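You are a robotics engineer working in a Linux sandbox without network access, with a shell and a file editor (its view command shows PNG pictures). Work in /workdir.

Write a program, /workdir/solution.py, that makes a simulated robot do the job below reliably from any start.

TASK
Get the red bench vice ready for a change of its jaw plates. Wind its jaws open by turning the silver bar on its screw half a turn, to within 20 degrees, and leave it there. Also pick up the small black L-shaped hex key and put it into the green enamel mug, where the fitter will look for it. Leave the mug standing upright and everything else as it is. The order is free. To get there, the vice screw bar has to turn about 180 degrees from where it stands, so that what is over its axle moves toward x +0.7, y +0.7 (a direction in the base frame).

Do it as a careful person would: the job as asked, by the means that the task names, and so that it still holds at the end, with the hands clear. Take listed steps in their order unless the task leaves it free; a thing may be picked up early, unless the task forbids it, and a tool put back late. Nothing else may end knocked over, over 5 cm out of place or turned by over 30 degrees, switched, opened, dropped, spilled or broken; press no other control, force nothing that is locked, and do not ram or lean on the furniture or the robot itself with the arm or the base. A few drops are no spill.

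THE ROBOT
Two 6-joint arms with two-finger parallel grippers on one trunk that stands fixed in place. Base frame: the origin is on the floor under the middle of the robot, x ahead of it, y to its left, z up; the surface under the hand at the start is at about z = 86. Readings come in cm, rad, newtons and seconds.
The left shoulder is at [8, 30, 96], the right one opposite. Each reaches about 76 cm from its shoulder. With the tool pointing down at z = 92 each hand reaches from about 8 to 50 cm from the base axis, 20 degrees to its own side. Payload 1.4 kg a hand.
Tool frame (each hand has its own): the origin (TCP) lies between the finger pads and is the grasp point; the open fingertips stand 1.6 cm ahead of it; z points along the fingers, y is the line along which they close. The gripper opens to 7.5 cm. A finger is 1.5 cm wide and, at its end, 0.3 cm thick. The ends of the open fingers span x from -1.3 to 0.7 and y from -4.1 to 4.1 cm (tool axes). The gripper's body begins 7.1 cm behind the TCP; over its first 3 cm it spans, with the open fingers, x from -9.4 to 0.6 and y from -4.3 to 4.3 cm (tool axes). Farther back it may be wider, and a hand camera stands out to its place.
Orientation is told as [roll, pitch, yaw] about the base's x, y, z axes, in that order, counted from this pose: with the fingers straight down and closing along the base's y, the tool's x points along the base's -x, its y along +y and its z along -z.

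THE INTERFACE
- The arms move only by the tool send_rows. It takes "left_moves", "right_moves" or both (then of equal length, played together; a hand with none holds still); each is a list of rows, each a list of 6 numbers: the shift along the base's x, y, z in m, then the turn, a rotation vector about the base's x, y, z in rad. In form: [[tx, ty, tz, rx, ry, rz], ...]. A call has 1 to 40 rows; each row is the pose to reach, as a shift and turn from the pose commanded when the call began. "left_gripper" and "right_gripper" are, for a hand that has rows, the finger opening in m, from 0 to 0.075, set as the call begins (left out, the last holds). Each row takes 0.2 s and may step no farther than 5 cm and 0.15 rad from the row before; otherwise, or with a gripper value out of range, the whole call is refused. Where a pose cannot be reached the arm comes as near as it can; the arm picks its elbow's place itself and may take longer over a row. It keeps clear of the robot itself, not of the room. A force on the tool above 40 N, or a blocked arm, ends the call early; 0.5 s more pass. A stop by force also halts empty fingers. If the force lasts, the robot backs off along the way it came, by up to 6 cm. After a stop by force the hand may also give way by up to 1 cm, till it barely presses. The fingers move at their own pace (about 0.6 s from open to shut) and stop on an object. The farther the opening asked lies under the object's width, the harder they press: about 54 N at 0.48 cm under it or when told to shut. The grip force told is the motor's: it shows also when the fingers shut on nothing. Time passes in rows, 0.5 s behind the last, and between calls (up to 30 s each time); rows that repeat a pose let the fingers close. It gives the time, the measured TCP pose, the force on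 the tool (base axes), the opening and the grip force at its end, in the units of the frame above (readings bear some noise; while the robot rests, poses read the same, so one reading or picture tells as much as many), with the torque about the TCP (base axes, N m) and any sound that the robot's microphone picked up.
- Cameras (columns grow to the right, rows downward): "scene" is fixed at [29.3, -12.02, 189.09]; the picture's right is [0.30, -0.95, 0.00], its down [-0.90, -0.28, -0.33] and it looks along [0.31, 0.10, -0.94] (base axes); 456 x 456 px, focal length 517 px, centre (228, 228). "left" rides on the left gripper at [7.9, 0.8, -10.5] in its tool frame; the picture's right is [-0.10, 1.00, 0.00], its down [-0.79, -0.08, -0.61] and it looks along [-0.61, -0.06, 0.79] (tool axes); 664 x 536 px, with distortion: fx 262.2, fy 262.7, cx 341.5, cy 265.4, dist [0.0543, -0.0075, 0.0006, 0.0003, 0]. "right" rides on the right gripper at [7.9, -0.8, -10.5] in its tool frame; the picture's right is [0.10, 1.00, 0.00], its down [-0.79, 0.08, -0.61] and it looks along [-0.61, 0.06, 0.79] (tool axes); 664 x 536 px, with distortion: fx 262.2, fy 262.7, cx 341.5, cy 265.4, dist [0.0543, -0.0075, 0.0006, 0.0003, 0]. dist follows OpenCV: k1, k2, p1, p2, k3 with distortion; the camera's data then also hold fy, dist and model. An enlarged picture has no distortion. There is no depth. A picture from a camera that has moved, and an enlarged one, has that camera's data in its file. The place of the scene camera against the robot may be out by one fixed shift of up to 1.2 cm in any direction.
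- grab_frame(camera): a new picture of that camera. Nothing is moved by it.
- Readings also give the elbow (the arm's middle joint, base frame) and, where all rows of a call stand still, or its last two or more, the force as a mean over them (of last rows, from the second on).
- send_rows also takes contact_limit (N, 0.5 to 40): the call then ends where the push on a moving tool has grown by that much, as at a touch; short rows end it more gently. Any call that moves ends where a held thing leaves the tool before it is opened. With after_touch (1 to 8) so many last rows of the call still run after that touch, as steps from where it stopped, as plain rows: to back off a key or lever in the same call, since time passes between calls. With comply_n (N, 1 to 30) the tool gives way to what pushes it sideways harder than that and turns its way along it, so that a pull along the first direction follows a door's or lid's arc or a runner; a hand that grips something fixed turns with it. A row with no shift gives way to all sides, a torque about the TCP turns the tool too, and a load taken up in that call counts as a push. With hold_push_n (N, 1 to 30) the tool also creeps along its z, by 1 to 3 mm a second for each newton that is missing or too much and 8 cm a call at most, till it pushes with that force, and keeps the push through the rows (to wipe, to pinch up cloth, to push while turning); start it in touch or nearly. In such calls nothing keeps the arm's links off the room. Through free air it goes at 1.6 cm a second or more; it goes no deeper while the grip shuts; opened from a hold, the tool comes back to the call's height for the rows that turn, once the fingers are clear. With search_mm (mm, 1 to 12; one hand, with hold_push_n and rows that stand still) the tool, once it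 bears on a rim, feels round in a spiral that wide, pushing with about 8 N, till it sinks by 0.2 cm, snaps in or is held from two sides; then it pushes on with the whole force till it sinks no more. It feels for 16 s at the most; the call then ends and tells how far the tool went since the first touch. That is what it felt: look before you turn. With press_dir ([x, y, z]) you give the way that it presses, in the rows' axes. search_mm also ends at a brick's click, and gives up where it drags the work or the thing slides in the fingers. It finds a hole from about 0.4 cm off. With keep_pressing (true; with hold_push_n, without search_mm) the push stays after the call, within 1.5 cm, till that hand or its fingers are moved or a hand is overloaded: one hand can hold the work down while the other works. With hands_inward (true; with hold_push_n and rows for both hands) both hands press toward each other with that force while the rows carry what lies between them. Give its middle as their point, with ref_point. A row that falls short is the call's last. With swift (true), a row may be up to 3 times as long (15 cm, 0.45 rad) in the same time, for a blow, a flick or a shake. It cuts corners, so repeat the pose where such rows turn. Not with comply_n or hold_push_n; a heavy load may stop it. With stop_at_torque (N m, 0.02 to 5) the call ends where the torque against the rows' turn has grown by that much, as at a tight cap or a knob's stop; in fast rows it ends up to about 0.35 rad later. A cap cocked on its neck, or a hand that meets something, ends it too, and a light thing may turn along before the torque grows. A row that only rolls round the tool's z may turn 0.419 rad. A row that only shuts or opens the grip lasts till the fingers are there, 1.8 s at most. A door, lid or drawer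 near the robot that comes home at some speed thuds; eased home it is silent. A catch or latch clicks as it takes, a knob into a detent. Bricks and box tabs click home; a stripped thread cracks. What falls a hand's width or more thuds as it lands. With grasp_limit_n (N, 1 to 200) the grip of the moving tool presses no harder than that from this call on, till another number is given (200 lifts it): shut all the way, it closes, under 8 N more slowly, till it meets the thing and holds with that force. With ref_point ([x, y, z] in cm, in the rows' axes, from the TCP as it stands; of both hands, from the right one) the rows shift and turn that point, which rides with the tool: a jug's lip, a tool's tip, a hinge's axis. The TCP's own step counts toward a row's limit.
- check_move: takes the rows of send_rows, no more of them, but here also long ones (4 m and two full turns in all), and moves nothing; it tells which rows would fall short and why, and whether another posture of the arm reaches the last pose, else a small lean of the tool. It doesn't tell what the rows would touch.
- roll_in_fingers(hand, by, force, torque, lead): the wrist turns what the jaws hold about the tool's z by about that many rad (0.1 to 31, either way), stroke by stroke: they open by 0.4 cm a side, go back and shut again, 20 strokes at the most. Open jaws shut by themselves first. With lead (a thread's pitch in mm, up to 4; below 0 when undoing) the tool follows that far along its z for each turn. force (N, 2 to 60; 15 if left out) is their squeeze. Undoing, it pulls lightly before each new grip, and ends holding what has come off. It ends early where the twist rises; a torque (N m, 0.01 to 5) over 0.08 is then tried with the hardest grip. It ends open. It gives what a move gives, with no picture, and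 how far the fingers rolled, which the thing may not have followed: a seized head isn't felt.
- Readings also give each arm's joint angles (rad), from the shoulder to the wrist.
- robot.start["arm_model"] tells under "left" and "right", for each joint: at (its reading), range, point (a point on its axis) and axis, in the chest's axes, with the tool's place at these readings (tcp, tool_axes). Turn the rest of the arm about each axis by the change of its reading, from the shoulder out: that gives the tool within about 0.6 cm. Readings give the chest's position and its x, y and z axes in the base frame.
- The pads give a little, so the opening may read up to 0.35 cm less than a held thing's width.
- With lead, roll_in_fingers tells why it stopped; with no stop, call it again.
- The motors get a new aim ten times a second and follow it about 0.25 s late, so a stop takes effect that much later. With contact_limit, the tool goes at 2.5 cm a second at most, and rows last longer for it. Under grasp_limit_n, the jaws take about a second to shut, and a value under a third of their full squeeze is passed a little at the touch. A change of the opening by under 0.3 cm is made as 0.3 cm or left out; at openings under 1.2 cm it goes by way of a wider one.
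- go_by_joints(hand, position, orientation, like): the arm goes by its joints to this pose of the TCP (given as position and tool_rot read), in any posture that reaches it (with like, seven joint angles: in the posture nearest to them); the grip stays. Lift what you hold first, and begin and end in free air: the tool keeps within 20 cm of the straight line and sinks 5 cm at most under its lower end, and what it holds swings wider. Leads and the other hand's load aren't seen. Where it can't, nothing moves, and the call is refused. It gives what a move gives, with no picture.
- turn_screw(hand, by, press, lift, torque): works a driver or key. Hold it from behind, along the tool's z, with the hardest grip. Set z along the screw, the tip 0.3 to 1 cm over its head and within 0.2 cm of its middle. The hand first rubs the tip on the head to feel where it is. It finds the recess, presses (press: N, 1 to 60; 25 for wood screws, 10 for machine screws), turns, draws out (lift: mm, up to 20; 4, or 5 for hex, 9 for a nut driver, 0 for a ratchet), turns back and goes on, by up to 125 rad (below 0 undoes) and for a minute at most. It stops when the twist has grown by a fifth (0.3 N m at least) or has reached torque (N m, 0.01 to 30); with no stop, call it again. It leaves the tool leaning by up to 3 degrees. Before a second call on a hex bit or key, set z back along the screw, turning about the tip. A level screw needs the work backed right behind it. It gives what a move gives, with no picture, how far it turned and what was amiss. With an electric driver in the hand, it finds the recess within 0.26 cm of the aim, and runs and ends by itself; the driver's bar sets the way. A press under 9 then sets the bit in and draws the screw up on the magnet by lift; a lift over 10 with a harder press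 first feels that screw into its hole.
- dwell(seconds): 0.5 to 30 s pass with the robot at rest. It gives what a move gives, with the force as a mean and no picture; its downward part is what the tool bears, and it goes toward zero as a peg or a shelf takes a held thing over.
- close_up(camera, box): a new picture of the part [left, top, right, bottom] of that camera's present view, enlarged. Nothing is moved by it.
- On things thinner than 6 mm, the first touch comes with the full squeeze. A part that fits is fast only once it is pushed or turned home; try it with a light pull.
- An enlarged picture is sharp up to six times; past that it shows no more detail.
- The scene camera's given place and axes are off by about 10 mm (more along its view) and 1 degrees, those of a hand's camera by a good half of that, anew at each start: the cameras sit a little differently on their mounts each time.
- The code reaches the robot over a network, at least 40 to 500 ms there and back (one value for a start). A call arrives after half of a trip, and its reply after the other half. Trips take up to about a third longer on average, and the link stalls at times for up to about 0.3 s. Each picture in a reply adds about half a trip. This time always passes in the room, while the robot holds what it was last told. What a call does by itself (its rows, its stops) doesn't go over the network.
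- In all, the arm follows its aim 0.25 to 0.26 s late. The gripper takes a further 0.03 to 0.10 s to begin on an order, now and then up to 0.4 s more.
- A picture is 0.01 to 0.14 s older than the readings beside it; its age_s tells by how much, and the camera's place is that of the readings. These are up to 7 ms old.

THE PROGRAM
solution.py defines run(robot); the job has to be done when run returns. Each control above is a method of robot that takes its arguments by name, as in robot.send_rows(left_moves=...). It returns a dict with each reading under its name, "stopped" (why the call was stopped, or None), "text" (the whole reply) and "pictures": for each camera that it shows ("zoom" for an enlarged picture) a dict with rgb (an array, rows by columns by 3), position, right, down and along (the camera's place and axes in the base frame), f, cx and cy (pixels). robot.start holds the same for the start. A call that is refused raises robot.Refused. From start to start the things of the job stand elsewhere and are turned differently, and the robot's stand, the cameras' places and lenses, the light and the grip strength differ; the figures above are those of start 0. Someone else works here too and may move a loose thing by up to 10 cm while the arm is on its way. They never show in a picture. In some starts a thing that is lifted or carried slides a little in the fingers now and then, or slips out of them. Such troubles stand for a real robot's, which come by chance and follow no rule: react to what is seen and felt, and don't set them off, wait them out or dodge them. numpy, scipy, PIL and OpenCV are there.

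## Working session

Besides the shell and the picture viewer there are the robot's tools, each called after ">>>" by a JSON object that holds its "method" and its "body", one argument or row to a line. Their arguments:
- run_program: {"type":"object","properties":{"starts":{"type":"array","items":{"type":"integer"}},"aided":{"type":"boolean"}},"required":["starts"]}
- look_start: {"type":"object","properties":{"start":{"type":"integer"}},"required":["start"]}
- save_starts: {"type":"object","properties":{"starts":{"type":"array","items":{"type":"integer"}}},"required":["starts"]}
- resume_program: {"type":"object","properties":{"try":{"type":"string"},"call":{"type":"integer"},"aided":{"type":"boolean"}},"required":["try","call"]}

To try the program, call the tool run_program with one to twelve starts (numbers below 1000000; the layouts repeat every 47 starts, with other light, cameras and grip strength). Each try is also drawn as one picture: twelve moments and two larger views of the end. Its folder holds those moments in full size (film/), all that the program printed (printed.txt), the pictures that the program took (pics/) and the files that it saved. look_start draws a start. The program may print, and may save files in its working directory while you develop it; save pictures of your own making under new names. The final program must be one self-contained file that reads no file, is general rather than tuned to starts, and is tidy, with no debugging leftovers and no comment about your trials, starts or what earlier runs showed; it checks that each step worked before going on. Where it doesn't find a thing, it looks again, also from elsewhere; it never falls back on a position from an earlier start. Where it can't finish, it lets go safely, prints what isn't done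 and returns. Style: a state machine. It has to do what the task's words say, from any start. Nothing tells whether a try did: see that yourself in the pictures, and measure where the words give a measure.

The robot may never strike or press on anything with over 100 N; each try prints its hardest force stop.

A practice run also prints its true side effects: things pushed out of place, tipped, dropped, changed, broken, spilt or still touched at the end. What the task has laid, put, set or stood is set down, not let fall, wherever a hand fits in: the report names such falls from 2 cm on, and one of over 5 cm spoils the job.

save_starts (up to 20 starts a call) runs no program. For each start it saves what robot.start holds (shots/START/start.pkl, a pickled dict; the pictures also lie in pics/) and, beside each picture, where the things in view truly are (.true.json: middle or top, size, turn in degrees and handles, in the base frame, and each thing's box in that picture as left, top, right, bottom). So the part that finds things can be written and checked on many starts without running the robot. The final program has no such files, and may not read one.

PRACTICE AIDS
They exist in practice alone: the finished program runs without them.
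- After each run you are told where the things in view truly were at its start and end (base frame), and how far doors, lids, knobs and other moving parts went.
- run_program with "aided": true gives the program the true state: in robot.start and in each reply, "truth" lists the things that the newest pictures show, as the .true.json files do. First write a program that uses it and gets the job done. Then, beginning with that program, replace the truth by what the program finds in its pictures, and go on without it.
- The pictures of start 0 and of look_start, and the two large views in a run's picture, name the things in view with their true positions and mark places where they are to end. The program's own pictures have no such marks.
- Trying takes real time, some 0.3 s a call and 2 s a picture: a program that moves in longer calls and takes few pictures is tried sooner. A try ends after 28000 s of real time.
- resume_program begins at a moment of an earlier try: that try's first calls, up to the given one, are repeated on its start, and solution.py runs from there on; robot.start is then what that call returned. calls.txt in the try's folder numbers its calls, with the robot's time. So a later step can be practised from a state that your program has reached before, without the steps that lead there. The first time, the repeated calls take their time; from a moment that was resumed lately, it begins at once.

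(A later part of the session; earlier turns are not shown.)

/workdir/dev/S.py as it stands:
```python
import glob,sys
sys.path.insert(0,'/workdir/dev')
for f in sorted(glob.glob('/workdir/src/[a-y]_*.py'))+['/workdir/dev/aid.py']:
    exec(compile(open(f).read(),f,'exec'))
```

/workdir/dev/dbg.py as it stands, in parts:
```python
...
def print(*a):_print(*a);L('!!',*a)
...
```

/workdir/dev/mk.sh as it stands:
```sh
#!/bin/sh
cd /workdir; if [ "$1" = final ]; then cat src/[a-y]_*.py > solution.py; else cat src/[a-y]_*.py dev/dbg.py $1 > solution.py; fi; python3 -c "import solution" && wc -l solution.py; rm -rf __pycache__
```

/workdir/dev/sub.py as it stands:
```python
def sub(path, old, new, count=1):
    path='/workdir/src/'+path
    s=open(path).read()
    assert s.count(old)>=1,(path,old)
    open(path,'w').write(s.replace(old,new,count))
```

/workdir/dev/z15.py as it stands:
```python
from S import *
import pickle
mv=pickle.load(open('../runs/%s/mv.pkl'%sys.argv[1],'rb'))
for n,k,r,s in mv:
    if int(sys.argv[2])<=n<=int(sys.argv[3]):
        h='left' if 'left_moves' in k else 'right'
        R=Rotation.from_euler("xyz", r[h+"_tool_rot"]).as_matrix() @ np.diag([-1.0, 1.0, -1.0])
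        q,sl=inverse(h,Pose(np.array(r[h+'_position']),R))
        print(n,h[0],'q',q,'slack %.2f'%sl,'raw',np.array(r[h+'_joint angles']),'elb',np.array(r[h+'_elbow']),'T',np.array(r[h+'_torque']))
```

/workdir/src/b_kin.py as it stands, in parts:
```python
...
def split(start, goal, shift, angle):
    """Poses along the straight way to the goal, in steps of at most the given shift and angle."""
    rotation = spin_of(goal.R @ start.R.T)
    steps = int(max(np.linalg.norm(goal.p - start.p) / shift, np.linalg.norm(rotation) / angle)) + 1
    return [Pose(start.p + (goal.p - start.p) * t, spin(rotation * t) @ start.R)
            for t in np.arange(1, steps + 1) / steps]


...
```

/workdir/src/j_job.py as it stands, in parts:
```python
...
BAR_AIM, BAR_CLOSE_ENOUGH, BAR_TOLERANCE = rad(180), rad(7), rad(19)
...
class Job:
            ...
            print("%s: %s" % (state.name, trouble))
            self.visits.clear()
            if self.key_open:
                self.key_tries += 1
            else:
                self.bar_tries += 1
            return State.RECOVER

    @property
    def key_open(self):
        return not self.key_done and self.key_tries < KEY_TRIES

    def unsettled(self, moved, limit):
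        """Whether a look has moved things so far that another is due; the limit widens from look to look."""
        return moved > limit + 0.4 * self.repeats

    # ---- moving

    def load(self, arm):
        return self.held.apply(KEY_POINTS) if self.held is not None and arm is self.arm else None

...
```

>>> {"method": "run_program", "body": {
  "starts": [130,136,137,138,139,140,141,142,143,144,145,148]
}}

```text
start 130: the program crashed; ended at 98 s after 68 calls; force stops 0; side effects: none; picture: runs/040_start130/film.png
truly, at the start (base frame, cm): vice screw bar middle [50.0, -13.0, 90.6], turned to 0.0 degrees (shut 0.0, open 200.0); hex key middle [62.2, 4.0, 87.0], turned 84.0 degrees; mug top [48.7, 12.6, 86.4], turned -19.0 degrees; hardened punch middle [41.3, 30.0, 88.5], turned 90.0 degrees; enamel mug middle [50.1, 12.1, 90.0], turned -19.0 degrees; vice jaw middle [50.0, -5.5, 93.0], slid to 0.0 (shut 0.0, open 8.0); hardness sample middle [62.3, 4.0, 86.7], turned 90.0 degrees; drills drawer middle [70.0, 11.8, 73.1], slid to 0.0 (shut 0.0, open 41.6)
truly, at the end (base frame, cm): vice screw bar middle [50.0, -13.0, 90.6], turned to 0.0 degrees (shut 0.0, open 200.0); hex key middle [49.6, 12.7, 90.2], turned -106.0 degrees; mug top [48.7, 12.5, 86.4], turned -19.0 degrees; hardened punch middle [41.3, 30.0, 88.5], turned 90.0 degrees; enamel mug middle [50.1, 12.1, 90.0], turned -19.0 degrees; vice jaw middle [50.0, -5.5, 93.0], slid to 0.0 (shut 0.0, open 8.0)
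truly, parts that move: vice screw bar turns from 0 (shut) to 200 (open) degrees: 0 at the start, 0 to 0 on the way, 0 at the end; vice jaw slides from 0 (shut) to 80 (open) mm: 0 at the start, 0 to 0 on the way, 0 at the end; drills drawer slides from 0 (shut) to 416 (open) mm: 0 at the start, 0 to 0 on the way, 0 at the end
Traceback (most recent call last):
  File "solution.py", line 2122, in run
    def run(robot): Job(Spy(robot)).run()
                    ~~~~~~~~~~~~~~~~~~~^^
  File "solution.py", line 1605, in run
    state, last = self.step(state), state
                  ~~~~~~~~~^^^^^^^
  File "solution.py", line 2108, in step
    G['job']=self;L(state.name,'t%.0f'%G['t'],'call',self.robot.calls);t=time.process_time();r=_step(self,state)
                                                                                               ~~~~~^^^^^^^^^^^^
  File "solution.py", line 1613, in step
    return getattr(self, state.name.lower())()
           ~~~~~~~~~~~~~~~~~~~~~~~~~~~~~~~~~^^
  File "solution.py", line 1967, in watch_bar
    if self.bar_rest - self.bar_pushed > BAR_LAST_PUSH:
       ^^^^^^^^^^^^^
AttributeError: 'Job' object has no attribute 'bar_rest'. Did you mean: 'bar_tries'?

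start 136: the program crashed; ended at 125 s after 64 calls; force stops 0; side effects: none; picture: runs/040_start136/film.png
truly, at the start (base frame, cm): vice screw bar middle [61.5, 2.1, 90.6], turned to 0.0 degrees (shut 0.0, open 200.0); hex key middle [62.4, -21.0, 87.0], turned -51.0 degrees; mug top [78.8, -28.8, 86.4], turned 67.0 degrees; shop rag middle [54.8, -43.5, 86.3], its own corners [[44.9, -45.5, 86.1], [45.4, -45.9, 86.3], [45.6, -45.7, 86.4], [45.5, -45.1, 86.6]], 27% lying open; hardness sample middle [62.4, -21.1, 86.7], turned -45.0 degrees; drills drawer middle [64.9, -29.5, 73.1], slid to 0.0 (shut 0.0, open 41.6); swarf-coated parallel middle [20.2, -59.8, 87.2], turned -139.0 degrees; swarf-coated parallel middle [25.1, -64.7, 87.2], turned -131.0 degrees; vice jaw middle [66.8, -3.2, 93.0], slid to 0.0 (shut 0.0, open 8.0); enamel mug middle [79.4, -27.4, 90.0], turned 67.0 degrees
truly, at the end (base frame, cm): vice screw bar middle [61.5, 2.1, 90.6], turned to 0.0 degrees (shut 0.0, open 200.0); hex key middle [77.7, -29.3, 90.7], turned 18.0 degrees; mug top [78.8, -28.8, 86.4], turned 67.0 degrees; swarf-coated parallel middle [20.2, -59.8, 87.2], turned -139.0 degrees; shop rag middle [54.8, -43.5, 86.3], its own corners [[44.9, -45.5, 86.1], [45.4, -45.9, 86.3], [45.6, -45.7, 86.4], [45.5, -45.1, 86.6]], 27% lying open; swarf-coated parallel middle [25.1, -64.7, 87.2], turned -131.0 degrees; hardness sample middle [62.4, -21.1, 86.7], turned -45.0 degrees
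truly, parts that move: vice screw bar turns from 0 (shut) to 200 (open) degrees: 0 at the start, 0 to 0 on the way, 0 at the end; drills drawer slides from 0 (shut) to 416 (open) mm: 0 at the start, 0 to 0 on the way, 0 at the end; vice jaw slides from 0 (shut) to 80 (open) mm: 0 at the start, 0 to 0 on the way, 0 at the end
Traceback (most recent call last):
  File "solution.py", line 2122, in run
    def run(robot): Job(Spy(robot)).run()
                    ~~~~~~~~~~~~~~~~~~~^^
  File "solution.py", line 1605, in run
    state, last = self.step(state), state
                  ~~~~~~~~~^^^^^^^
  File "solution.py", line 2108, in step
    G['job']=self;L(state.name,'t%.0f'%G['t'],'call',self.robot.calls);t=time.process_time();r=_step(self,state)
                                                                                               ~~~~~^^^^^^^^^^^^
  File "solution.py", line 1613, in step
    return getattr(self, state.name.lower())()
           ~~~~~~~~~~~~~~~~~~~~~~~~~~~~~~~~~^^
  File "solution.py", line 1967, in watch_bar
    if self.bar_rest - self.bar_pushed > BAR_LAST_PUSH:
       ^^^^^^^^^^^^^
AttributeError: 'Job' object has no attribute 'bar_rest'. Did you mean: 'bar_tries'?

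start 137: the program crashed; ended at 155 s after 62 calls; force stops 0; side effects: none; picture: runs/040_start137/film.png
truly, at the start (base frame, cm): vice screw bar middle [42.0, 15.0, 90.6], turned to 0.0 degrees (shut 0.0, open 200.0); hex key middle [51.3, -5.9, 87.0], turned -6.0 degrees; mug top [65.7, -3.0, 86.4], turned -18.0 degrees; vice jaw middle [49.5, 15.0, 93.0], slid to 0.0 (shut 0.0, open 8.0); hardness sample middle [51.3, -6.0, 86.7], turned 0.0 degrees; shop rag middle [69.5, -22.0, 86.3], its own corners [[64.0, -30.4, 86.1], [64.6, -30.4, 86.3], [64.6, -30.1, 86.4], [64.1, -29.7, 86.6]], 27% lying open; swarf-coated parallel middle [56.5, -58.0, 87.2], turned -94.0 degrees; swarf-coated parallel middle [63.5, -58.0, 87.2], turned -86.0 degrees; enamel mug middle [67.1, -3.5, 90.0], turned -18.0 degrees; drills drawer middle [66.8, -5.0, 73.1], slid to 0.0 (shut 0.0, open 41.6); hardened punch middle [77.3, 15.0, 88.5], turned 0.0 degrees
truly, at the end (base frame, cm): vice screw bar middle [42.0, 15.0, 90.6], turned to 0.0 degrees (shut 0.0, open 200.0); hex key middle [64.5, -2.0, 91.1], turned 25.0 degrees; mug top [65.7, -3.0, 86.4], turned -18.0 degrees; vice jaw middle [49.5, 15.0, 93.0], slid to 0.0 (shut 0.0, open 8.0); hardness sample middle [51.3, -6.0, 86.7], turned 0.0 degrees; swarf-coated parallel middle [56.5, -58.0, 87.2], turned -94.0 degrees
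truly, parts that move: vice screw bar turns from 0 (shut) to 200 (open) degrees: 0 at the start, 0 to 0 on the way, 0 at the end; vice jaw slides from 0 (shut) to 80 (open) mm: 0 at the start, 0 to 0 on the way, 0 at the end; drills drawer slides from 0 (shut) to 416 (open) mm: 0 at the start, 0 to 0 on the way, 0 at the end
Traceback (most recent call last):
  File "solution.py", line 2122, in run
    def run(robot): Job(Spy(robot)).run()
                    ~~~~~~~~~~~~~~~~~~~^^
  File "solution.py", line 1605, in run
    state, last = self.step(state), state
                  ~~~~~~~~~^^^^^^^
  File "solution.py", line 2108, in step
    G['job']=self;L(state.name,'t%.0f'%G['t'],'call',self.robot.calls);t=time.process_time();r=_step(self,state)
                                                                                               ~~~~~^^^^^^^^^^^^
  File "solution.py", line 1613, in step
    return getattr(self, state.name.lower())()
           ~~~~~~~~~~~~~~~~~~~~~~~~~~~~~~~~~^^
  File "solution.py", line 1967, in watch_bar
    if self.bar_rest - self.bar_pushed > BAR_LAST_PUSH:
       ^^^^^^^^^^^^^
AttributeError: 'Job' object has no attribute 'bar_rest'. Did you mean: 'bar_tries'?

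start 138: the program crashed; ended at 97 s after 59 calls; force stops 0; side effects: none; picture: runs/040_start138/film.png
truly, at the start (base frame, cm): vice screw bar middle [50.0, -13.0, 90.6], turned to 0.0 degrees (shut 0.0, open 200.0); hex key middle [65.0, 4.0, 87.0], turned 84.0 degrees; mug top [53.9, 30.7, 86.4], turned 21.0 degrees; hardened punch middle [44.1, 30.0, 88.5], turned 90.0 degrees; enamel mug middle [55.3, 31.2, 90.0], turned 21.0 degrees; vice jaw middle [50.0, -5.5, 93.0], slid to 0.0 (shut 0.0, open 8.0); hardness sample middle [65.1, 4.0, 86.7], turned 90.0 degrees; drills drawer middle [70.0, 11.8, 73.1], slid to 0.0 (shut 0.0, open 41.6)
truly, at the end (base frame, cm): vice screw bar middle [50.0, -13.0, 90.6], turned to 0.0 degrees (shut 0.0, open 200.0); hex key middle [55.9, 33.1, 90.0], turned 27.0 degrees; mug top [53.9, 30.7, 86.4], turned 21.0 degrees; hardened punch middle [44.1, 30.0, 88.5], turned 90.0 degrees; enamel mug middle [55.3, 31.2, 90.0], turned 21.0 degrees; vice jaw middle [50.0, -5.5, 93.0], slid to 0.0 (shut 0.0, open 8.0)
truly, parts that move: vice screw bar turns from 0 (shut) to 200 (open) degrees: 0 at the start, 0 to 0 on the way, 0 at the end; vice jaw slides from 0 (shut) to 80 (open) mm: 0 at the start, 0 to 0 on the way, 0 at the end; drills drawer slides from 0 (shut) to 416 (open) mm: 0 at the start, 0 to 0 on the way, 0 at the end
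Traceback (most recent call last):
  File "solution.py", line 2122, in run
    def run(robot): Job(Spy(robot)).run()
                    ~~~~~~~~~~~~~~~~~~~^^
  File "solution.py", line 1605, in run
    state, last = self.step(state), state
                  ~~~~~~~~~^^^^^^^
  File "solution.py", line 2108, in step
    G['job']=self;L(state.name,'t%.0f'%G['t'],'call',self.robot.calls);t=time.process_time();r=_step(self,state)
                                                                                               ~~~~~^^^^^^^^^^^^
  File "solution.py", line 1613, in step
    return getattr(self, state.name.lower())()
           ~~~~~~~~~~~~~~~~~~~~~~~~~~~~~~~~~^^
  File "solution.py", line 1967, in watch_bar
    if self.bar_rest - self.bar_pushed > BAR_LAST_PUSH:
       ^^^^^^^^^^^^^
AttributeError: 'Job' object has no attribute 'bar_rest'. Did you mean: 'bar_tries'?

start 139: the program crashed; ended at 108 s after 59 calls; force stops 0; side effects: none; picture: runs/040_start139/film.png
truly, at the start (base frame, cm): vice screw bar middle [61.5, 2.1, 90.6], turned to 0.0 degrees (shut 0.0, open 200.0); hex key middle [55.4, -21.4, 87.0], turned -51.0 degrees; mug top [75.7, -40.2, 86.4], turned 123.0 degrees; hardness sample middle [55.4, -21.4, 86.7], turned -45.0 degrees; shop rag middle [54.8, -43.5, 86.3], its own corners [[44.9, -45.5, 86.1], [45.4, -45.9, 86.3], [45.6, -45.7, 86.4], [45.5, -45.1, 86.6]], 27% lying open; drills drawer middle [64.9, -29.5, 73.1], slid to 0.0 (shut 0.0, open 41.6); enamel mug middle [74.9, -39.0, 90.0], turned 123.0 degrees; vice jaw middle [66.8, -3.2, 93.0], slid to 0.0 (shut 0.0, open 8.0)
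truly, at the end (base frame, cm): vice screw bar middle [61.5, 2.1, 90.6], turned to 0.0 degrees (shut 0.0, open 200.0); hex key middle [74.1, -39.9, 90.8], turned 7.0 degrees; mug top [75.7, -40.2, 86.4], turned 123.0 degrees; swarf-coated parallel middle [20.2, -59.8, 87.2], turned -139.0 degrees; hardness sample middle [55.4, -21.5, 86.7], turned -44.0 degrees; shop rag middle [54.8, -43.5, 86.3], its own corners [[44.9, -45.5, 86.1], [45.4, -45.9, 86.3], [45.6, -45.7, 86.4], [45.5, -45.1, 86.6]], 27% lying open
truly, parts that move: vice screw bar turns from 0 (shut) to 200 (open) degrees: 0 at the start, 0 to 0 on the way, 0 at the end; drills drawer slides from 0 (shut) to 416 (open) mm: 0 at the start, 0 to 0 on the way, 0 at the end; vice jaw slides from 0 (shut) to 80 (open) mm: 0 at the start, 0 to 0 on the way, 0 at the end
Traceback (most recent call last):
  File "solution.py", line 2122, in run
    def run(robot): Job(Spy(robot)).run()
                    ~~~~~~~~~~~~~~~~~~~^^
  File "solution.py", line 1605, in run
    state, last = self.step(state), state
                  ~~~~~~~~~^^^^^^^
  File "solution.py", line 2108, in step
    G['job']=self;L(state.name,'t%.0f'%G['t'],'call',self.robot.calls);t=time.process_time();r=_step(self,state)
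                                                                                               ~~~~~^^^^^^^^^^^^
  File "solution.py", line 1613, in step
    return getattr(self, state.name.lower())()
           ~~~~~~~~~~~~~~~~~~~~~~~~~~~~~~~~~^^
  File "solution.py", line 1967, in watch_bar
    if self.bar_rest - self.bar_pushed > BAR_LAST_PUSH:
       ^^^^^^^^^^^^^
AttributeError: 'Job' object has no attribute 'bar_rest'. Did you mean: 'bar_tries'?

start 140: the program crashed; ended at 119 s after 63 calls; force stops 0; side effects: none; picture: runs/040_start140/film.png
truly, at the start (base frame, cm): vice screw bar middle [68.6, 9.2, 90.6], turned to 0.0 degrees (shut 0.0, open 200.0); hex key middle [68.3, -15.2, 87.0], turned -51.0 degrees; mug top [82.0, -30.8, 86.4], turned -68.0 degrees; shop rag middle [61.9, -36.4, 86.3], its own corners [[52.0, -38.5, 86.1], [52.5, -38.9, 86.3], [52.6, -38.6, 86.4], [52.6, -38.0, 86.6]], 27% lying open; swarf-coated parallel middle [27.2, -52.7, 87.2], turned -139.0 degrees; swarf-coated parallel middle [32.2, -57.6, 87.2], turned -131.0 degrees; hardness sample middle [68.2, -15.2, 86.7], turned -45.0 degrees; drills drawer middle [72.0, -22.5, 73.1], slid to 0.0 (shut 0.0, open 41.6); enamel mug middle [82.6, -32.2, 90.0], turned -68.0 degrees; vice jaw middle [73.9, 3.9, 93.0], slid to 0.0 (shut 0.0, open 8.0); clamps drawer middle [26.0, -68.4, 73.1], slid to 0.0 (shut 0.0, open 41.6)
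truly, at the end (base frame, cm): vice screw bar middle [68.6, 9.2, 90.6], turned to 0.0 degrees (shut 0.0, open 200.0); mug top [82.0, -30.8, 86.4], turned -68.0 degrees; swarf-coated parallel middle [27.2, -52.7, 87.2], turned -139.0 degrees; swarf-coated parallel middle [32.2, -57.6, 87.2], turned -131.0 degrees; shop rag middle [61.9, -36.4, 86.3], its own corners [[52.0, -38.5, 86.1], [52.5, -38.9, 86.3], [52.6, -38.6, 86.4], [52.6, -38.0, 86.6]], 27% lying open
truly, parts that move: vice screw bar turns from 0 (shut) to 200 (open) degrees: 0 at the start, 0 to 0 on the way, 0 at the end; drills drawer slides from 0 (shut) to 416 (open) mm: 0 at the start, 0 to 0 on the way, 0 at the end; vice jaw slides from 0 (shut) to 80 (open) mm: 0 at the start, 0 to 0 on the way, 0 at the end; clamps drawer slides from 0 (shut) to 416 (open) mm: 0 at the start, 0 to 0 on the way, 0 at the end
Traceback (most recent call last):
  File "solution.py", line 2122, in run
    def run(robot): Job(Spy(robot)).run()
                    ~~~~~~~~~~~~~~~~~~~^^
  File "solution.py", line 1605, in run
    state, last = self.step(state), state
                  ~~~~~~~~~^^^^^^^
  File "solution.py", line 2108, in step
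    G['job']=self;L(state.name,'t%.0f'%G['t'],'call',self.robot.calls);t=time.process_time();r=_step(self,state)
                                                                                               ~~~~~^^^^^^^^^^^^
  File "solution.py", line 1613, in step
    return getattr(self, state.name.lower())()
           ~~~~~~~~~~~~~~~~~~~~~~~~~~~~~~~~~^^
  File "solution.py", line 1967, in watch_bar
    if self.bar_rest - self.bar_pushed > BAR_LAST_PUSH:
       ^^^^^^^^^^^^^
AttributeError: 'Job' object has no attribute 'bar_rest'. Did you mean: 'bar_tries'?

start 141: the program crashed; ended at 130 s after 64 calls; force stops 0; side effects: none; picture: runs/040_start141/film.png
truly, at the start (base frame, cm): vice screw bar middle [68.6, 9.2, 90.6], turned to 0.0 degrees (shut 0.0, open 200.0); hex key middle [60.7, -12.5, 87.0], turned -51.0 degrees; mug top [77.1, -24.7, 86.4], turned 30.0 degrees; shop rag middle [61.9, -36.4, 86.3], its own corners [[52.0, -38.5, 86.1], [52.5, -38.9, 86.3], [52.6, -38.6, 86.4], [52.6, -38.0, 86.6]], 27% lying open; hardness sample middle [60.6, -12.5, 86.7], turned -45.0 degrees; drills drawer middle [72.0, -22.5, 73.1], slid to 0.0 (shut 0.0, open 41.6); enamel mug middle [78.4, -24.0, 90.0], turned 30.0 degrees; vice jaw middle [73.9, 3.9, 93.0], slid to 0.0 (shut 0.0, open 8.0); clamps drawer middle [26.0, -68.4, 73.1], slid to 0.0 (shut 0.0, open 41.6)
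truly, at the end (base frame, cm): vice screw bar middle [68.6, 9.2, 90.6], turned to 0.0 degrees (shut 0.0, open 200.0); hex key middle [75.7, -22.6, 91.0], turned -17.0 degrees; mug top [77.1, -24.7, 86.4], turned 30.0 degrees; swarf-coated parallel middle [27.2, -52.7, 87.2], turned -139.0 degrees; swarf-coated parallel middle [32.2, -57.6, 87.2], turned -131.0 degrees; shop rag middle [61.9, -36.4, 86.3], its own corners [[52.0, -38.5, 86.1], [52.5, -38.9, 86.3], [52.6, -38.6, 86.4], [52.6, -38.0, 86.6]], 27% lying open; hardness sample middle [60.6, -12.5, 86.7], turned -45.0 degrees
truly, parts that move: vice screw bar turns from 0 (shut) to 200 (open) degrees: 0 at the start, 0 to 0 on the way, 0 at the end; drills drawer slides from 0 (shut) to 416 (open) mm: 0 at the start, 0 to 0 on the way, 0 at the end; vice jaw slides from 0 (shut) to 80 (open) mm: 0 at the start, 0 to 0 on the way, 0 at the end; clamps drawer slides from 0 (shut) to 416 (open) mm: 0 at the start, 0 to 0 on the way, 0 at the end
Traceback (most recent call last):
  File "solution.py", line 2122, in run
    def run(robot): Job(Spy(robot)).run()
                    ~~~~~~~~~~~~~~~~~~~^^
  File "solution.py", line 1605, in run
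    state, last = self.step(state), state
                  ~~~~~~~~~^^^^^^^
  File "solution.py", line 2108, in step
    G['job']=self;L(state.name,'t%.0f'%G['t'],'call',self.robot.calls);t=time.process_time();r=_step(self,state)
                                                                                               ~~~~~^^^^^^^^^^^^
  File "solution.py", line 1613, in step
    return getattr(self, state.name.lower())()
           ~~~~~~~~~~~~~~~~~~~~~~~~~~~~~~~~~^^
  File "solution.py", line 1967, in watch_bar
    if self.bar_rest - self.bar_pushed > BAR_LAST_PUSH:
       ^^^^^^^^^^^^^
AttributeError: 'Job' object has no attribute 'bar_rest'. Did you mean: 'bar_tries'?

start 142: the program crashed; ended at 92 s after 64 calls; force stops 0; side effects: none; picture: runs/040_start142/film.png
truly, at the start (base frame, cm): vice screw bar middle [50.0, -13.0, 90.6], turned to 0.0 degrees (shut 0.0, open 200.0); hex key middle [64.1, 4.0, 87.0], turned 84.0 degrees; mug top [52.5, 28.4, 86.4], turned -63.0 degrees; hardened punch middle [43.2, 30.0, 88.5], turned 90.0 degrees; enamel mug middle [53.2, 27.1, 90.0], turned -63.0 degrees; vice jaw middle [50.0, -5.5, 93.0], slid to 0.0 (shut 0.0, open 8.0); hardness sample middle [64.2, 4.0, 86.7], turned 90.0 degrees
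truly, at the end (base frame, cm): vice screw bar middle [50.0, -13.0, 90.6], turned to 0.0 degrees (shut 0.0, open 200.0); hex key middle [53.8, 31.2, 90.0], turned 35.0 degrees; mug top [52.5, 28.4, 86.4], turned -63.0 degrees; hardened punch middle [43.2, 30.0, 88.5], turned 90.0 degrees; enamel mug middle [53.2, 27.1, 90.0], turned -63.0 degrees; vice jaw middle [50.0, -5.5, 93.0], slid to 0.0 (shut 0.0, open 8.0)
truly, parts that move: vice screw bar turns from 0 (shut) to 200 (open) degrees: 0 at the start, 0 to 0 on the way, 0 at the end; vice jaw slides from 0 (shut) to 80 (open) mm: 0 at the start, 0 to 0 on the way, 0 at the end
Traceback (most recent call last):
  File "solution.py", line 2122, in run
    def run(robot): Job(Spy(robot)).run()
                    ~~~~~~~~~~~~~~~~~~~^^
  File "solution.py", line 1605, in run
    state, last = self.step(state), state
                  ~~~~~~~~~^^^^^^^
  File "solution.py", line 2108, in step
    G['job']=self;L(state.name,'t%.0f'%G['t'],'call',self.robot.calls);t=time.process_time();r=_step(self,state)
                                                                                               ~~~~~^^^^^^^^^^^^
  File "solution.py", line 1613, in step
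    return getattr(self, state.name.lower())()
           ~~~~~~~~~~~~~~~~~~~~~~~~~~~~~~~~~^^
  File "solution.py", line 1967, in watch_bar
    if self.bar_rest - self.bar_pushed > BAR_LAST_PUSH:
       ^^^^^^^^^^^^^
AttributeError: 'Job' object has no attribute 'bar_rest'. Did you mean: 'bar_tries'?

start 143: the program crashed; ended at 215 s after 82 calls; force stops 0; side effects: none; picture: runs/040_start143/film.png
truly, at the start (base frame, cm): vice screw bar middle [43.8, -15.5, 90.6], turned to 0.0 degrees (shut 0.0, open 200.0); hex key middle [47.7, -35.7, 87.0], turned -51.0 degrees; hardness sample middle [47.7, -35.8, 86.7], turned -45.0 degrees; vice jaw middle [49.1, -20.8, 93.0], slid to 0.0 (shut 0.0, open 8.0); drills drawer middle [47.2, -47.2, 73.1], slid to 0.0 (shut 0.0, open 41.6); shop rag middle [37.1, -61.2, 86.3], its own corners [[27.3, -63.2, 86.1], [27.7, -63.6, 86.3], [27.9, -63.4, 86.4], [27.8, -62.8, 86.6]], 27% lying open; enamel mug middle [65.3, -41.3, 90.0], turned 180.0 degrees
truly, at the end (base frame, cm): vice screw bar middle [43.8, -15.5, 90.6], turned to 0.0 degrees (shut 0.0, open 200.0); hex key middle [68.4, -41.4, 90.9], turned -141.0 degrees; hardness sample middle [47.7, -35.8, 86.7], turned -45.0 degrees; vice jaw middle [49.1, -20.8, 93.0], slid to 0.0 (shut 0.0, open 8.0); shop rag middle [37.1, -61.2, 86.3], its own corners [[27.3, -63.2, 86.1], [27.7, -63.6, 86.3], [27.9, -63.4, 86.4], [27.8, -62.8, 86.6]], 27% lying open; drills drawer middle [47.2, -47.2, 73.1], slid to 0.0 (shut 0.0, open 41.6); enamel mug middle [65.3, -41.3, 90.0], turned 180.0 degrees
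truly, parts that move: vice screw bar turns from 0 (shut) to 200 (open) degrees: 0 at the start, 0 to 0 on the way, 0 at the end; vice jaw slides from 0 (shut) to 80 (open) mm: 0 at the start, 0 to 0 on the way, 0 at the end; drills drawer slides from 0 (shut) to 416 (open) mm: 0 at the start, 0 to 0 on the way, 0 at the end
GRASP_KEY: the key is not where it was seen before
Traceback (most recent call last):
  File "solution.py", line 2122, in run
    def run(robot): Job(Spy(robot)).run()
                    ~~~~~~~~~~~~~~~~~~~^^
  File "solution.py", line 1605, in run
    state, last = self.step(state), state
                  ~~~~~~~~~^^^^^^^
  File "solution.py", line 2108, in step
    G['job']=self;L(state.name,'t%.0f'%G['t'],'call',self.robot.calls);t=time.process_time();r=_step(self,state)
                                                                                               ~~~~~^^^^^^^^^^^^
  File "solution.py", line 1613, in step
    return getattr(self, state.name.lower())()
           ~~~~~~~~~~~~~~~~~~~~~~~~~~~~~~~~~^^
  File "solution.py", line 1967, in watch_bar
    if self.bar_rest - self.bar_pushed > BAR_LAST_PUSH:
       ^^^^^^^^^^^^^
AttributeError: 'Job' object has no attribute 'bar_rest'. Did you mean: 'bar_tries'?

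start 144: the program crashed; ended at 159 s after 80 calls; force stops 0; side effects: none; picture: runs/040_start144/film.png
truly, at the start (base frame, cm): vice screw bar middle [52.0, 5.0, 90.6], turned to 0.0 degrees (shut 0.0, open 200.0); hex key middle [65.2, -15.9, 87.0], turned -6.0 degrees; mug top [79.2, -13.7, 86.4], turned -52.0 degrees; hardness sample middle [65.2, -16.0, 86.7], turned 0.0 degrees; vice jaw middle [59.5, 5.0, 93.0], slid to 0.0 (shut 0.0, open 8.0); shop rag middle [79.5, -32.0, 86.3], its own corners [[74.0, -40.4, 86.1], [74.6, -40.4, 86.3], [74.6, -40.1, 86.4], [74.1, -39.7, 86.6]], 27% lying open; enamel mug middle [80.1, -14.9, 90.0], turned -52.0 degrees; drills drawer middle [76.8, -15.0, 73.1], slid to 0.0 (shut 0.0, open 41.6)
truly, at the end (base frame, cm): vice screw bar middle [52.0, 5.0, 90.6], turned to 0.0 degrees (shut 0.0, open 200.0); hex key middle [79.6, -13.1, 90.0], turned 169.0 degrees; mug top [79.2, -13.7, 86.4], turned -52.0 degrees; vice jaw middle [59.5, 5.0, 93.0], slid to 0.0 (shut 0.0, open 8.0); hardness sample middle [65.2, -16.0, 86.7], turned 0.0 degrees
truly, parts that move: vice screw bar turns from 0 (shut) to 200 (open) degrees: 0 at the start, 0 to 0 on the way, 0 at the end; vice jaw slides from 0 (shut) to 80 (open) mm: 0 at the start, 0 to 0 on the way, 0 at the end; drills drawer slides from 0 (shut) to 416 (open) mm: 0 at the start, 0 to 0 on the way, 0 at the end
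GRASP_KEY: the key is not where it was seen before
Traceback (most recent call last):
  File "solution.py", line 2122, in run
    def run(robot): Job(Spy(robot)).run()
                    ~~~~~~~~~~~~~~~~~~~^^
  File "solution.py", line 1605, in run
    state, last = self.step(state), state
                  ~~~~~~~~~^^^^^^^
  File "solution.py", line 2108, in step
    G['job']=self;L(state.name,'t%.0f'%G['t'],'call',self.robot.calls);t=time.process_time();r=_step(self,state)
                                                                                               ~~~~~^^^^^^^^^^^^
  File "solution.py", line 1613, in step
    return getattr(self, state.name.lower())()
           ~~~~~~~~~~~~~~~~~~~~~~~~~~~~~~~~~^^
  File "solution.py", line 1967, in watch_bar
    if self.bar_rest - self.bar_pushed > BAR_LAST_PUSH:
       ^^^^^^^^^^^^^
AttributeError: 'Job' object has no attribute 'bar_rest'. Did you mean: 'bar_tries'?

start 145: the program ran to its end; ended at 192 s after 135 calls; force stops 0; side effects: hex key is still touched; picture: runs/040_start145/film.png
truly, at the start (base frame, cm): vice screw bar middle [68.6, 9.2, 90.6], turned to 0.0 degrees (shut 0.0, open 200.0); hex key middle [59.9, -11.7, 87.0], turned -51.0 degrees; mug top [81.1, -20.6, 86.4], turned 86.0 degrees; shop rag middle [61.9, -36.4, 86.3], its own corners [[52.0, -38.5, 86.1], [52.5, -38.9, 86.3], [52.6, -38.6, 86.4], [52.6, -38.0, 86.6]], 27% lying open; hardness sample middle [59.8, -11.7, 86.7], turned -45.0 degrees; drills drawer middle [72.0, -22.5, 73.1], slid to 0.0 (shut 0.0, open 41.6); enamel mug middle [81.2, -19.1, 90.0], turned 86.0 degrees; vice jaw middle [73.9, 3.9, 93.0], slid to 0.0 (shut 0.0, open 8.0); clamps drawer middle [26.0, -68.4, 73.1],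 slid to 0.0 (shut 0.0, open 41.6)
truly, at the end (base frame, cm): vice screw bar middle [68.6, 9.2, 90.6], turned to 0.0 degrees (shut 0.0, open 200.0); hex key middle [73.8, -23.9, 108.1], turned 77.0 degrees; mug top [81.1, -20.6, 86.4], turned 86.0 degrees; enamel mug middle [81.2, -19.1, 90.0], turned 86.0 degrees; shop rag middle [61.9, -36.4, 86.3], its own corners [[52.0, -38.5, 86.1], [52.5, -38.9, 86.3], [52.6, -38.6, 86.4], [52.6, -38.0, 86.6]], 27% lying open; hardness sample middle [59.9, -11.8, 86.7], turned -44.0 degrees; hardened punch middle [93.1, -15.3, 88.5], turned -45.0 degrees; vice jaw middle [73.9, 3.9, 93.0], slid to 0.0 (shut 0.0, open 8.0); drills drawer middle [72.0, -22.5, 73.1], slid to 0.0 (shut 0.0, open 41.6)
truly, parts that move: vice screw bar turns from 0 (shut) to 200 (open) degrees: 0 at the start, 0 to 0 on the way, 0 at the end; drills drawer slides from 0 (shut) to 416 (open) mm: 0 at the start, 0 to 0 on the way, 0 at the end; vice jaw slides from 0 (shut) to 80 (open) mm: 0 at the start, 0 to 0 on the way, 0 at the end; clamps drawer slides from 0 (shut) to 416 (open) mm: 0 at the start, 0 to 0 on the way, 0 at the end
INSERT_KEY: the right elbow has locked
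SURVEY: the right elbow has locked
SURVEY: the right elbow has locked
SURVEY: the right elbow has locked
SURVEY: the right elbow has locked
CARRY_KEY: the right elbow has locked
CARRY_KEY: the right elbow has locked
CARRY_KEY: the right elbow has locked
CARRY_KEY: the right elbow has locked
CARRY_KEY: the right elbow has locked
CARRY_KEY: the right elbow has locked
CARRY_KEY: the right elbow has locked
RECOVER: the right elbow has locked
RECOVER: the right elbow has locked
RECOVER: the right elbow has locked
RECOVER: the right elbow has locked
RECOVER: the right elbow has locked
The arms are not parked: the right elbow has locked.
Not done: the hex key is not in the mug.
Not done: the bar is not seen at half a turn.

start 148: the program crashed; ended at 153 s after 75 calls; force stops 0; side effects: none; picture: runs/040_start148/film.png
truly, at the start (base frame, cm): vice screw bar middle [61.5, 2.1, 90.6], turned to 0.0 degrees (shut 0.0, open 200.0); hex key middle [54.5, -20.5, 87.0], turned -51.0 degrees; mug top [74.9, -36.7, 86.4], turned -122.0 degrees; hardness sample middle [54.4, -20.5, 86.7], turned -45.0 degrees; shop rag middle [54.8, -43.5, 86.3], its own corners [[44.9, -45.5, 86.1], [45.4, -45.9, 86.3], [45.6, -45.7, 86.4], [45.5, -45.1, 86.6]], 27% lying open; drills drawer middle [64.9, -29.5, 73.1], slid to 0.0 (shut 0.0, open 41.6); enamel mug middle [74.1, -38.0, 90.0], turned -122.0 degrees; swarf-coated parallel middle [20.2, -59.8, 87.2], turned -139.0 degrees; vice jaw middle [66.8, -3.2, 93.0], slid to 0.0 (shut 0.0, open 8.0)
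truly, at the end (base frame, cm): vice screw bar middle [61.5, 2.1, 90.6], turned to 0.0 degrees (shut 0.0, open 200.0); hex key middle [75.8, -36.9, 90.1], turned 107.0 degrees; mug top [74.9, -36.7, 86.4], turned -122.0 degrees; swarf-coated parallel middle [20.2, -59.8, 87.2], turned -139.0 degrees; hardness sample middle [54.4, -20.5, 86.7], turned -45.0 degrees; shop rag middle [54.8, -43.5, 86.3], its own corners [[44.9, -45.5, 86.1], [45.4, -45.9, 86.3], [45.6, -45.7, 86.4], [45.5, -45.1, 86.6]], 27% lying open
truly, parts that move: vice screw bar turns from 0 (shut) to 200 (open) degrees: 0 at the start, 0 to 0 on the way, 0 at the end; drills drawer slides from 0 (shut) to 416 (open) mm: 0 at the start, 0 to 0 on the way, 0 at the end; vice jaw slides from 0 (shut) to 80 (open) mm: 0 at the start, 0 to 0 on the way, 0 at the end
APPROACH_KEY: the key is not where it was seen before
Traceback (most recent call last):
  File "solution.py", line 2122, in run
    def run(robot): Job(Spy(robot)).run()
                    ~~~~~~~~~~~~~~~~~~~^^
  File "solution.py", line 1605, in run
    state, last = self.step(state), state
                  ~~~~~~~~~^^^^^^^
  File "solution.py", line 2108, in step
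    G['job']=self;L(state.name,'t%.0f'%G['t'],'call',self.robot.calls);t=time.process_time();r=_step(self,state)
                                                                                               ~~~~~^^^^^^^^^^^^
  File "solution.py", line 1613, in step
    return getattr(self, state.name.lower())()
           ~~~~~~~~~~~~~~~~~~~~~~~~~~~~~~~~~^^
  File "solution.py", line 1967, in watch_bar
    if self.bar_rest - self.bar_pushed > BAR_LAST_PUSH:
       ^^^^^^^^^^^^^
AttributeError: 'Job' object has no attribute 'bar_rest'. Did you mean: 'bar_tries'?
```

```bash
cd /workdir/dev && python3 - <<'E'
from sub import sub
sub('j_job.py','''    def unsettled(self''','''    @property
    def bar_rest(self):
        return BAR_AIM if self.bar_start is None else self.bar_start + BAR_AIM - self.bar_angle

    def unsettled(self''')
E
cat > lint.py <<'E'
import ast,builtins,re,sys,glob
src=''.join(open(f).read() for f in sorted(glob.glob('/workdir/src/[a-y]_*.py')))
t=ast.parse(src)
import numpy as np,cv2,scipy.ndimage,collections
from scipy.spatial.transform import Rotation
defs={n.name for n in ast.walk(t) if isinstance(n,(ast.FunctionDef,ast.ClassDef))}
stores={n.id for n in ast.walk(t) if isinstance(n,ast.Name) and isinstance(n.ctx,ast.Store)}
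args={n.arg for n in ast.walk(t) if isinstance(n,ast.arg)}|{n.name for n in ast.walk(t) if isinstance(n,ast.ExceptHandler)}
imps={(a.asname or a.name) for n in ast.walk(t) if isinstance(n,(ast.Import,ast.ImportFrom)) for a in n.names}
loads={n.id for n in ast.walk(t) if isinstance(n,ast.Name) and isinstance(n.ctx,ast.Load)}
ast_={n.attr for n in ast.walk(t) if isinstance(n,ast.Attribute) and isinstance(n.ctx,ast.Store)}
al={n.attr for n in ast.walk(t) if isinstance(n,ast.Attribute) and isinstance(n.ctx,ast.Load)}
fields={x.id for c in t.body if isinstance(c,ast.ClassDef) for n in c.body if isinstance(n,(ast.AnnAssign,ast.Assign)) for x in ast.walk(n) if isinstance(x,ast.Name) and isinstance(x.ctx,ast.Store)}
ext=set().union(*[dir(o) for o in (np,np.ndarray,np.linalg,np.random,np.random.Generator,cv2,scipy.ndimage,Rotation,list,dict,str,collections.Counter)])|{'Refused','start','send_rows','grab_frame','close_up','dwell','x'}
top={x.id for n in t.body if isinstance(n,ast.Assign) for tg in n.targets for x in ast.walk(tg) if isinstance(x,ast.Name)}
for k,v in (('undefined',loads-defs-stores-args-imps-set(dir(builtins))),('undefined attrs',al-ast_-defs-fields-ext),('unused',{n for n in (defs|top|imps|ast_|fields)-loads-al if n.upper() not in fields or n.isupper()}-{'__init__','__matmul__','__getitem__'})):
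    if v:print(k,sorted(v))
print('long lines',sum(len(l)>120 for l in src.split('\n')))
E
echo 'python3 dev/lint.py' >> mk.sh; cd ..; dev/mk.sh; grep -E "^[A-Z!]|placing|arm " runs/040_start145/log.txt | cut -c1-150 | head -22; grep -E "^(4[4-9]|5[0-9]|6[0-5]) " runs/040_start145/moves.txt | cut -c1-120; cd dev; python3 z15.py 040_start145 40 66
```

```text
2126 solution.py
long lines 29
PREPARE t0 call 0
SURVEY t25 call 14
APPROACH_KEY t25 call 20
   arm r shift [ 0.    0.   -1.78] twist [-1.3  2.6 -1.6] scene [2.73 0.74 0.  ] w 2.16 cpu 22
APPROACH_KEY t43 call 24
   arm r shift [ 0.    0.   -1.67] twist [-1.7  1.7  1.2] scene [2.1 0.7 0. ] w 2.16 cpu 25
GRASP_KEY t86 call 28
   arm r shift [-0.1  -0.06 -1.53] twist [-2.   1.1 -0.7] scene [2.1 0.7 0. ] w 0.39 cpu 2
CARRY_KEY t101 call 42
   placing lift 1.4 cost 1.9
   arm r shift [ 0.    0.   -3.03] twist [-1.3  5.7  1.4] scene [3.34 0.04 0.  ] w 0.39 cpu 2
INSERT_KEY t112 call 48
   placing lift 1.9 cost 2.3
!! INSERT_KEY: the right elbow has locked
   arm r shift [ 0.    0.   -3.03] twist [-1.3  5.7  1.4] scene [3.34 0.04 0.  ] w 0.39 cpu 0
RECOVER t115 call 49
   arm r shift [ 0.    0.   -3.03] twist [-1.3  5.7  1.4] scene [3.34 0.04 0.  ] w 0.39 cpu 0
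SURVEY t115 call 49
!! SURVEY: the right elbow has locked
RECOVER t119 call 54
   arm r shift [ 0.    0.   -3.03] twist [-1.3  5.7  1.4] scene [3.34 0.04 0.  ] w 0.39 cpu 0
SURVEY t119 call 54
44 t109 r rows 9 last [ 5.05 -3.14  6.99] pos [ 67.13 -17.9  107.46] F [-2.9 -0.2  1.4] w 0.39 
49 t115 r rows 7 last [11.79 -4.48 -0.97] pos [ 79.55 -22.01 108.22] F [-6.2 -0.4 -1.9] w 0.39 
51 t116 r rows 2 last [1.66 0.65 2.43] pos [ 80.1  -21.84 107.68] F [-1.3  0.6 -0.2] w 0.39 
52 t117 r rows 3 last [0. 0. 3.] pos [ 80.05 -21.88 107.35] F [-5.7 -1.5 -5.6] w 0.39 
53 t118 r rows 3 last [0. 0. 3.] pos [ 80.02 -21.91 107.38] F [ 0.8  0.  -1.1] w 0.39 
54 t119 r rows 4 last [-0.93 -0.12 -3.34] pos [ 79.67 -21.95 107.7 ] F [4.5 1.2 3.8] w 0.39 
56 t120 r rows 2 last [1.51 0.21 5.  ] pos [ 79.89 -21.88 107.81] F [-0.9 -0.6 -3.3] w 0.39 
57 t121 r rows 3 last [0. 0. 3.] pos [ 79.88 -21.82 107.91] F [-2.3  0.2 -5.4] w 0.39 
58 t122 r rows 3 last [0. 0. 3.] pos [ 79.69 -21.88 108.83] F [-1.3  0.2 -4.2] w 0.39 
59 t123 r rows 4 last [-0.93 -0.12 -3.34] pos [ 79.21 -21.98 108.71] F [5.  0.3 3.9] w 0.39 
61 t124 r rows 2 last [1.38 0.15 4.58] pos [ 79.45 -21.97 108.43] F [-1.5  1.2 -4.9] w 0.39 
62 t125 r rows 3 last [0. 0. 3.] pos [ 79.3  -21.87 108.88] F [ 0.3 -0.8 -3.7] w 0.39 
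63 t126 r rows 3 last [0. 0. 3.] pos [ 79.16 -21.87 109.94] F [ 1.   0.8 -2.7] w 0.39 
64 t128 r rows 4 last [-0.93 -0.12 -3.36] pos [ 78.98 -22.25 108.92] F [-4.9 -0.4 -3.4] w 0.39 
40 r q [ 0.6   0.9   0.73  1.26  0.35 -1.67] slack 0.17 raw [ 0.6   0.91  0.    0.72  1.26  1.92 -1.67] elb [ 24.81 -17.21 112.3 ] T [ 0.04 -0.02  0.09]
43 r q [ 0.31  0.94  0.46  1.04  0.11 -0.22] slack 0.02 raw [ 0.31  0.94  0.    0.46  1.04  1.68 -0.22] elb [ 28.11 -22.91 111.7 ] T [-0.06  0.07  0.05]
44 r q [ 0.15  0.96  0.3   0.94 -0.02  0.61] slack -0.02 raw [0.15 0.97 0.   0.28 0.96 1.54 0.61] elb [ 29.51 -26.51 111.01] T [-0.1  -0.03 -0.03]
49 r q [0.13 1.1  0.48 0.07 0.28 0.71] slack 0.03 raw [ 0.13  1.34  0.   -0.    0.32  1.84  0.71] elb [ 33.51 -26.4  102.01] T [0.   0.1  0.05]
51 r q [0.13 1.19 0.34 0.13 0.27 0.71] slack -0.01 raw [0.13 1.29 0.   0.13 0.23 1.84 0.71] elb [ 33.12 -26.4  103.29] T [-0.02 -0.02  0.02]
52 r q [0.13 1.18 0.35 0.13 0.27 0.71] slack -0.01 raw [0.13 1.29 0.   0.14 0.24 1.84 0.71] elb [ 33.08 -26.41 103.41] T [-0.02  0.11 -0.03]
53 r q [0.13 1.19 0.32 0.15 0.27 0.71] slack -0.01 raw [0.13 1.26 0.   0.18 0.23 1.84 0.71] elb [ 32.91 -26.4  103.89] T [-0.03 -0.03  0.  ]
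54 r q [0.13 1.12 0.45 0.09 0.27 0.72] slack 0.02 raw [0.13 1.33 0.   0.03 0.31 1.84 0.72] elb [ 33.4  -26.39 102.31] T [-0.05 -0.04  0.04]
56 r q [0.13 1.2  0.3  0.17 0.27 0.72] slack -0.02 raw [0.13 1.26 0.   0.17 0.23 1.84 0.72] elb [ 32.89 -26.39 104.07] T [-0.01 -0.04  0.01]
57 r q [0.13 1.2  0.28 0.18 0.27 0.72] slack -0.02 raw [0.13 1.26 0.   0.17 0.24 1.84 0.72] elb [ 32.89 -26.39 104.07] T [-0.03  0.04  0.05]
58 r q [0.13 1.18 0.31 0.17 0.27 0.72] slack -0.02 raw [0.13 1.24 0.   0.18 0.24 1.84 0.72] elb [ 32.7  -26.4  104.51] T [-0.01 -0.01  0.05]
59 r q [0.13 1.1  0.45 0.12 0.27 0.72] slack 0.02 raw [0.13 1.31 0.   0.03 0.34 1.84 0.72] elb [ 33.29 -26.4  102.91] T [ 0.01 -0.02  0.01]
61 r q [0.13 1.2  0.24 0.24 0.28 0.72] slack -0.02 raw [0.13 1.22 0.   0.21 0.26 1.85 0.72] elb [ 32.6  -26.49 104.99] T [ 0.07  0.08 -0.04]
62 r q [0.13 1.2  0.24 0.25 0.28 0.72] slack -0.02 raw [0.13 1.21 0.   0.22 0.26 1.85 0.72] elb [ 32.41 -26.41 105.42] T [ 0.01  0.05 -0.01]
63 r q [0.13 1.18 0.24 0.24 0.27 0.72] slack -0.02 raw [0.13 1.18 0.   0.26 0.23 1.85 0.72] elb [ 32.11 -26.52 106.21] T [ 0.03 -0.05 -0.04]
64 r q [0.13 1.08 0.47 0.13 0.28 0.72] slack 0.02 raw [0.13 1.31 0.   0.01 0.37 1.85 0.72] elb [ 33.29 -26.42 102.82] T [-0.01 -0.07  0.06]
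66 r q [0.13 1.2  0.24 0.25 0.27 0.72] slack -0.02 raw [0.13 1.23 0.   0.2  0.28 1.84 0.72] elb [ 32.59 -26.59 104.92] T [-0.01  0.1  -0.01]
```

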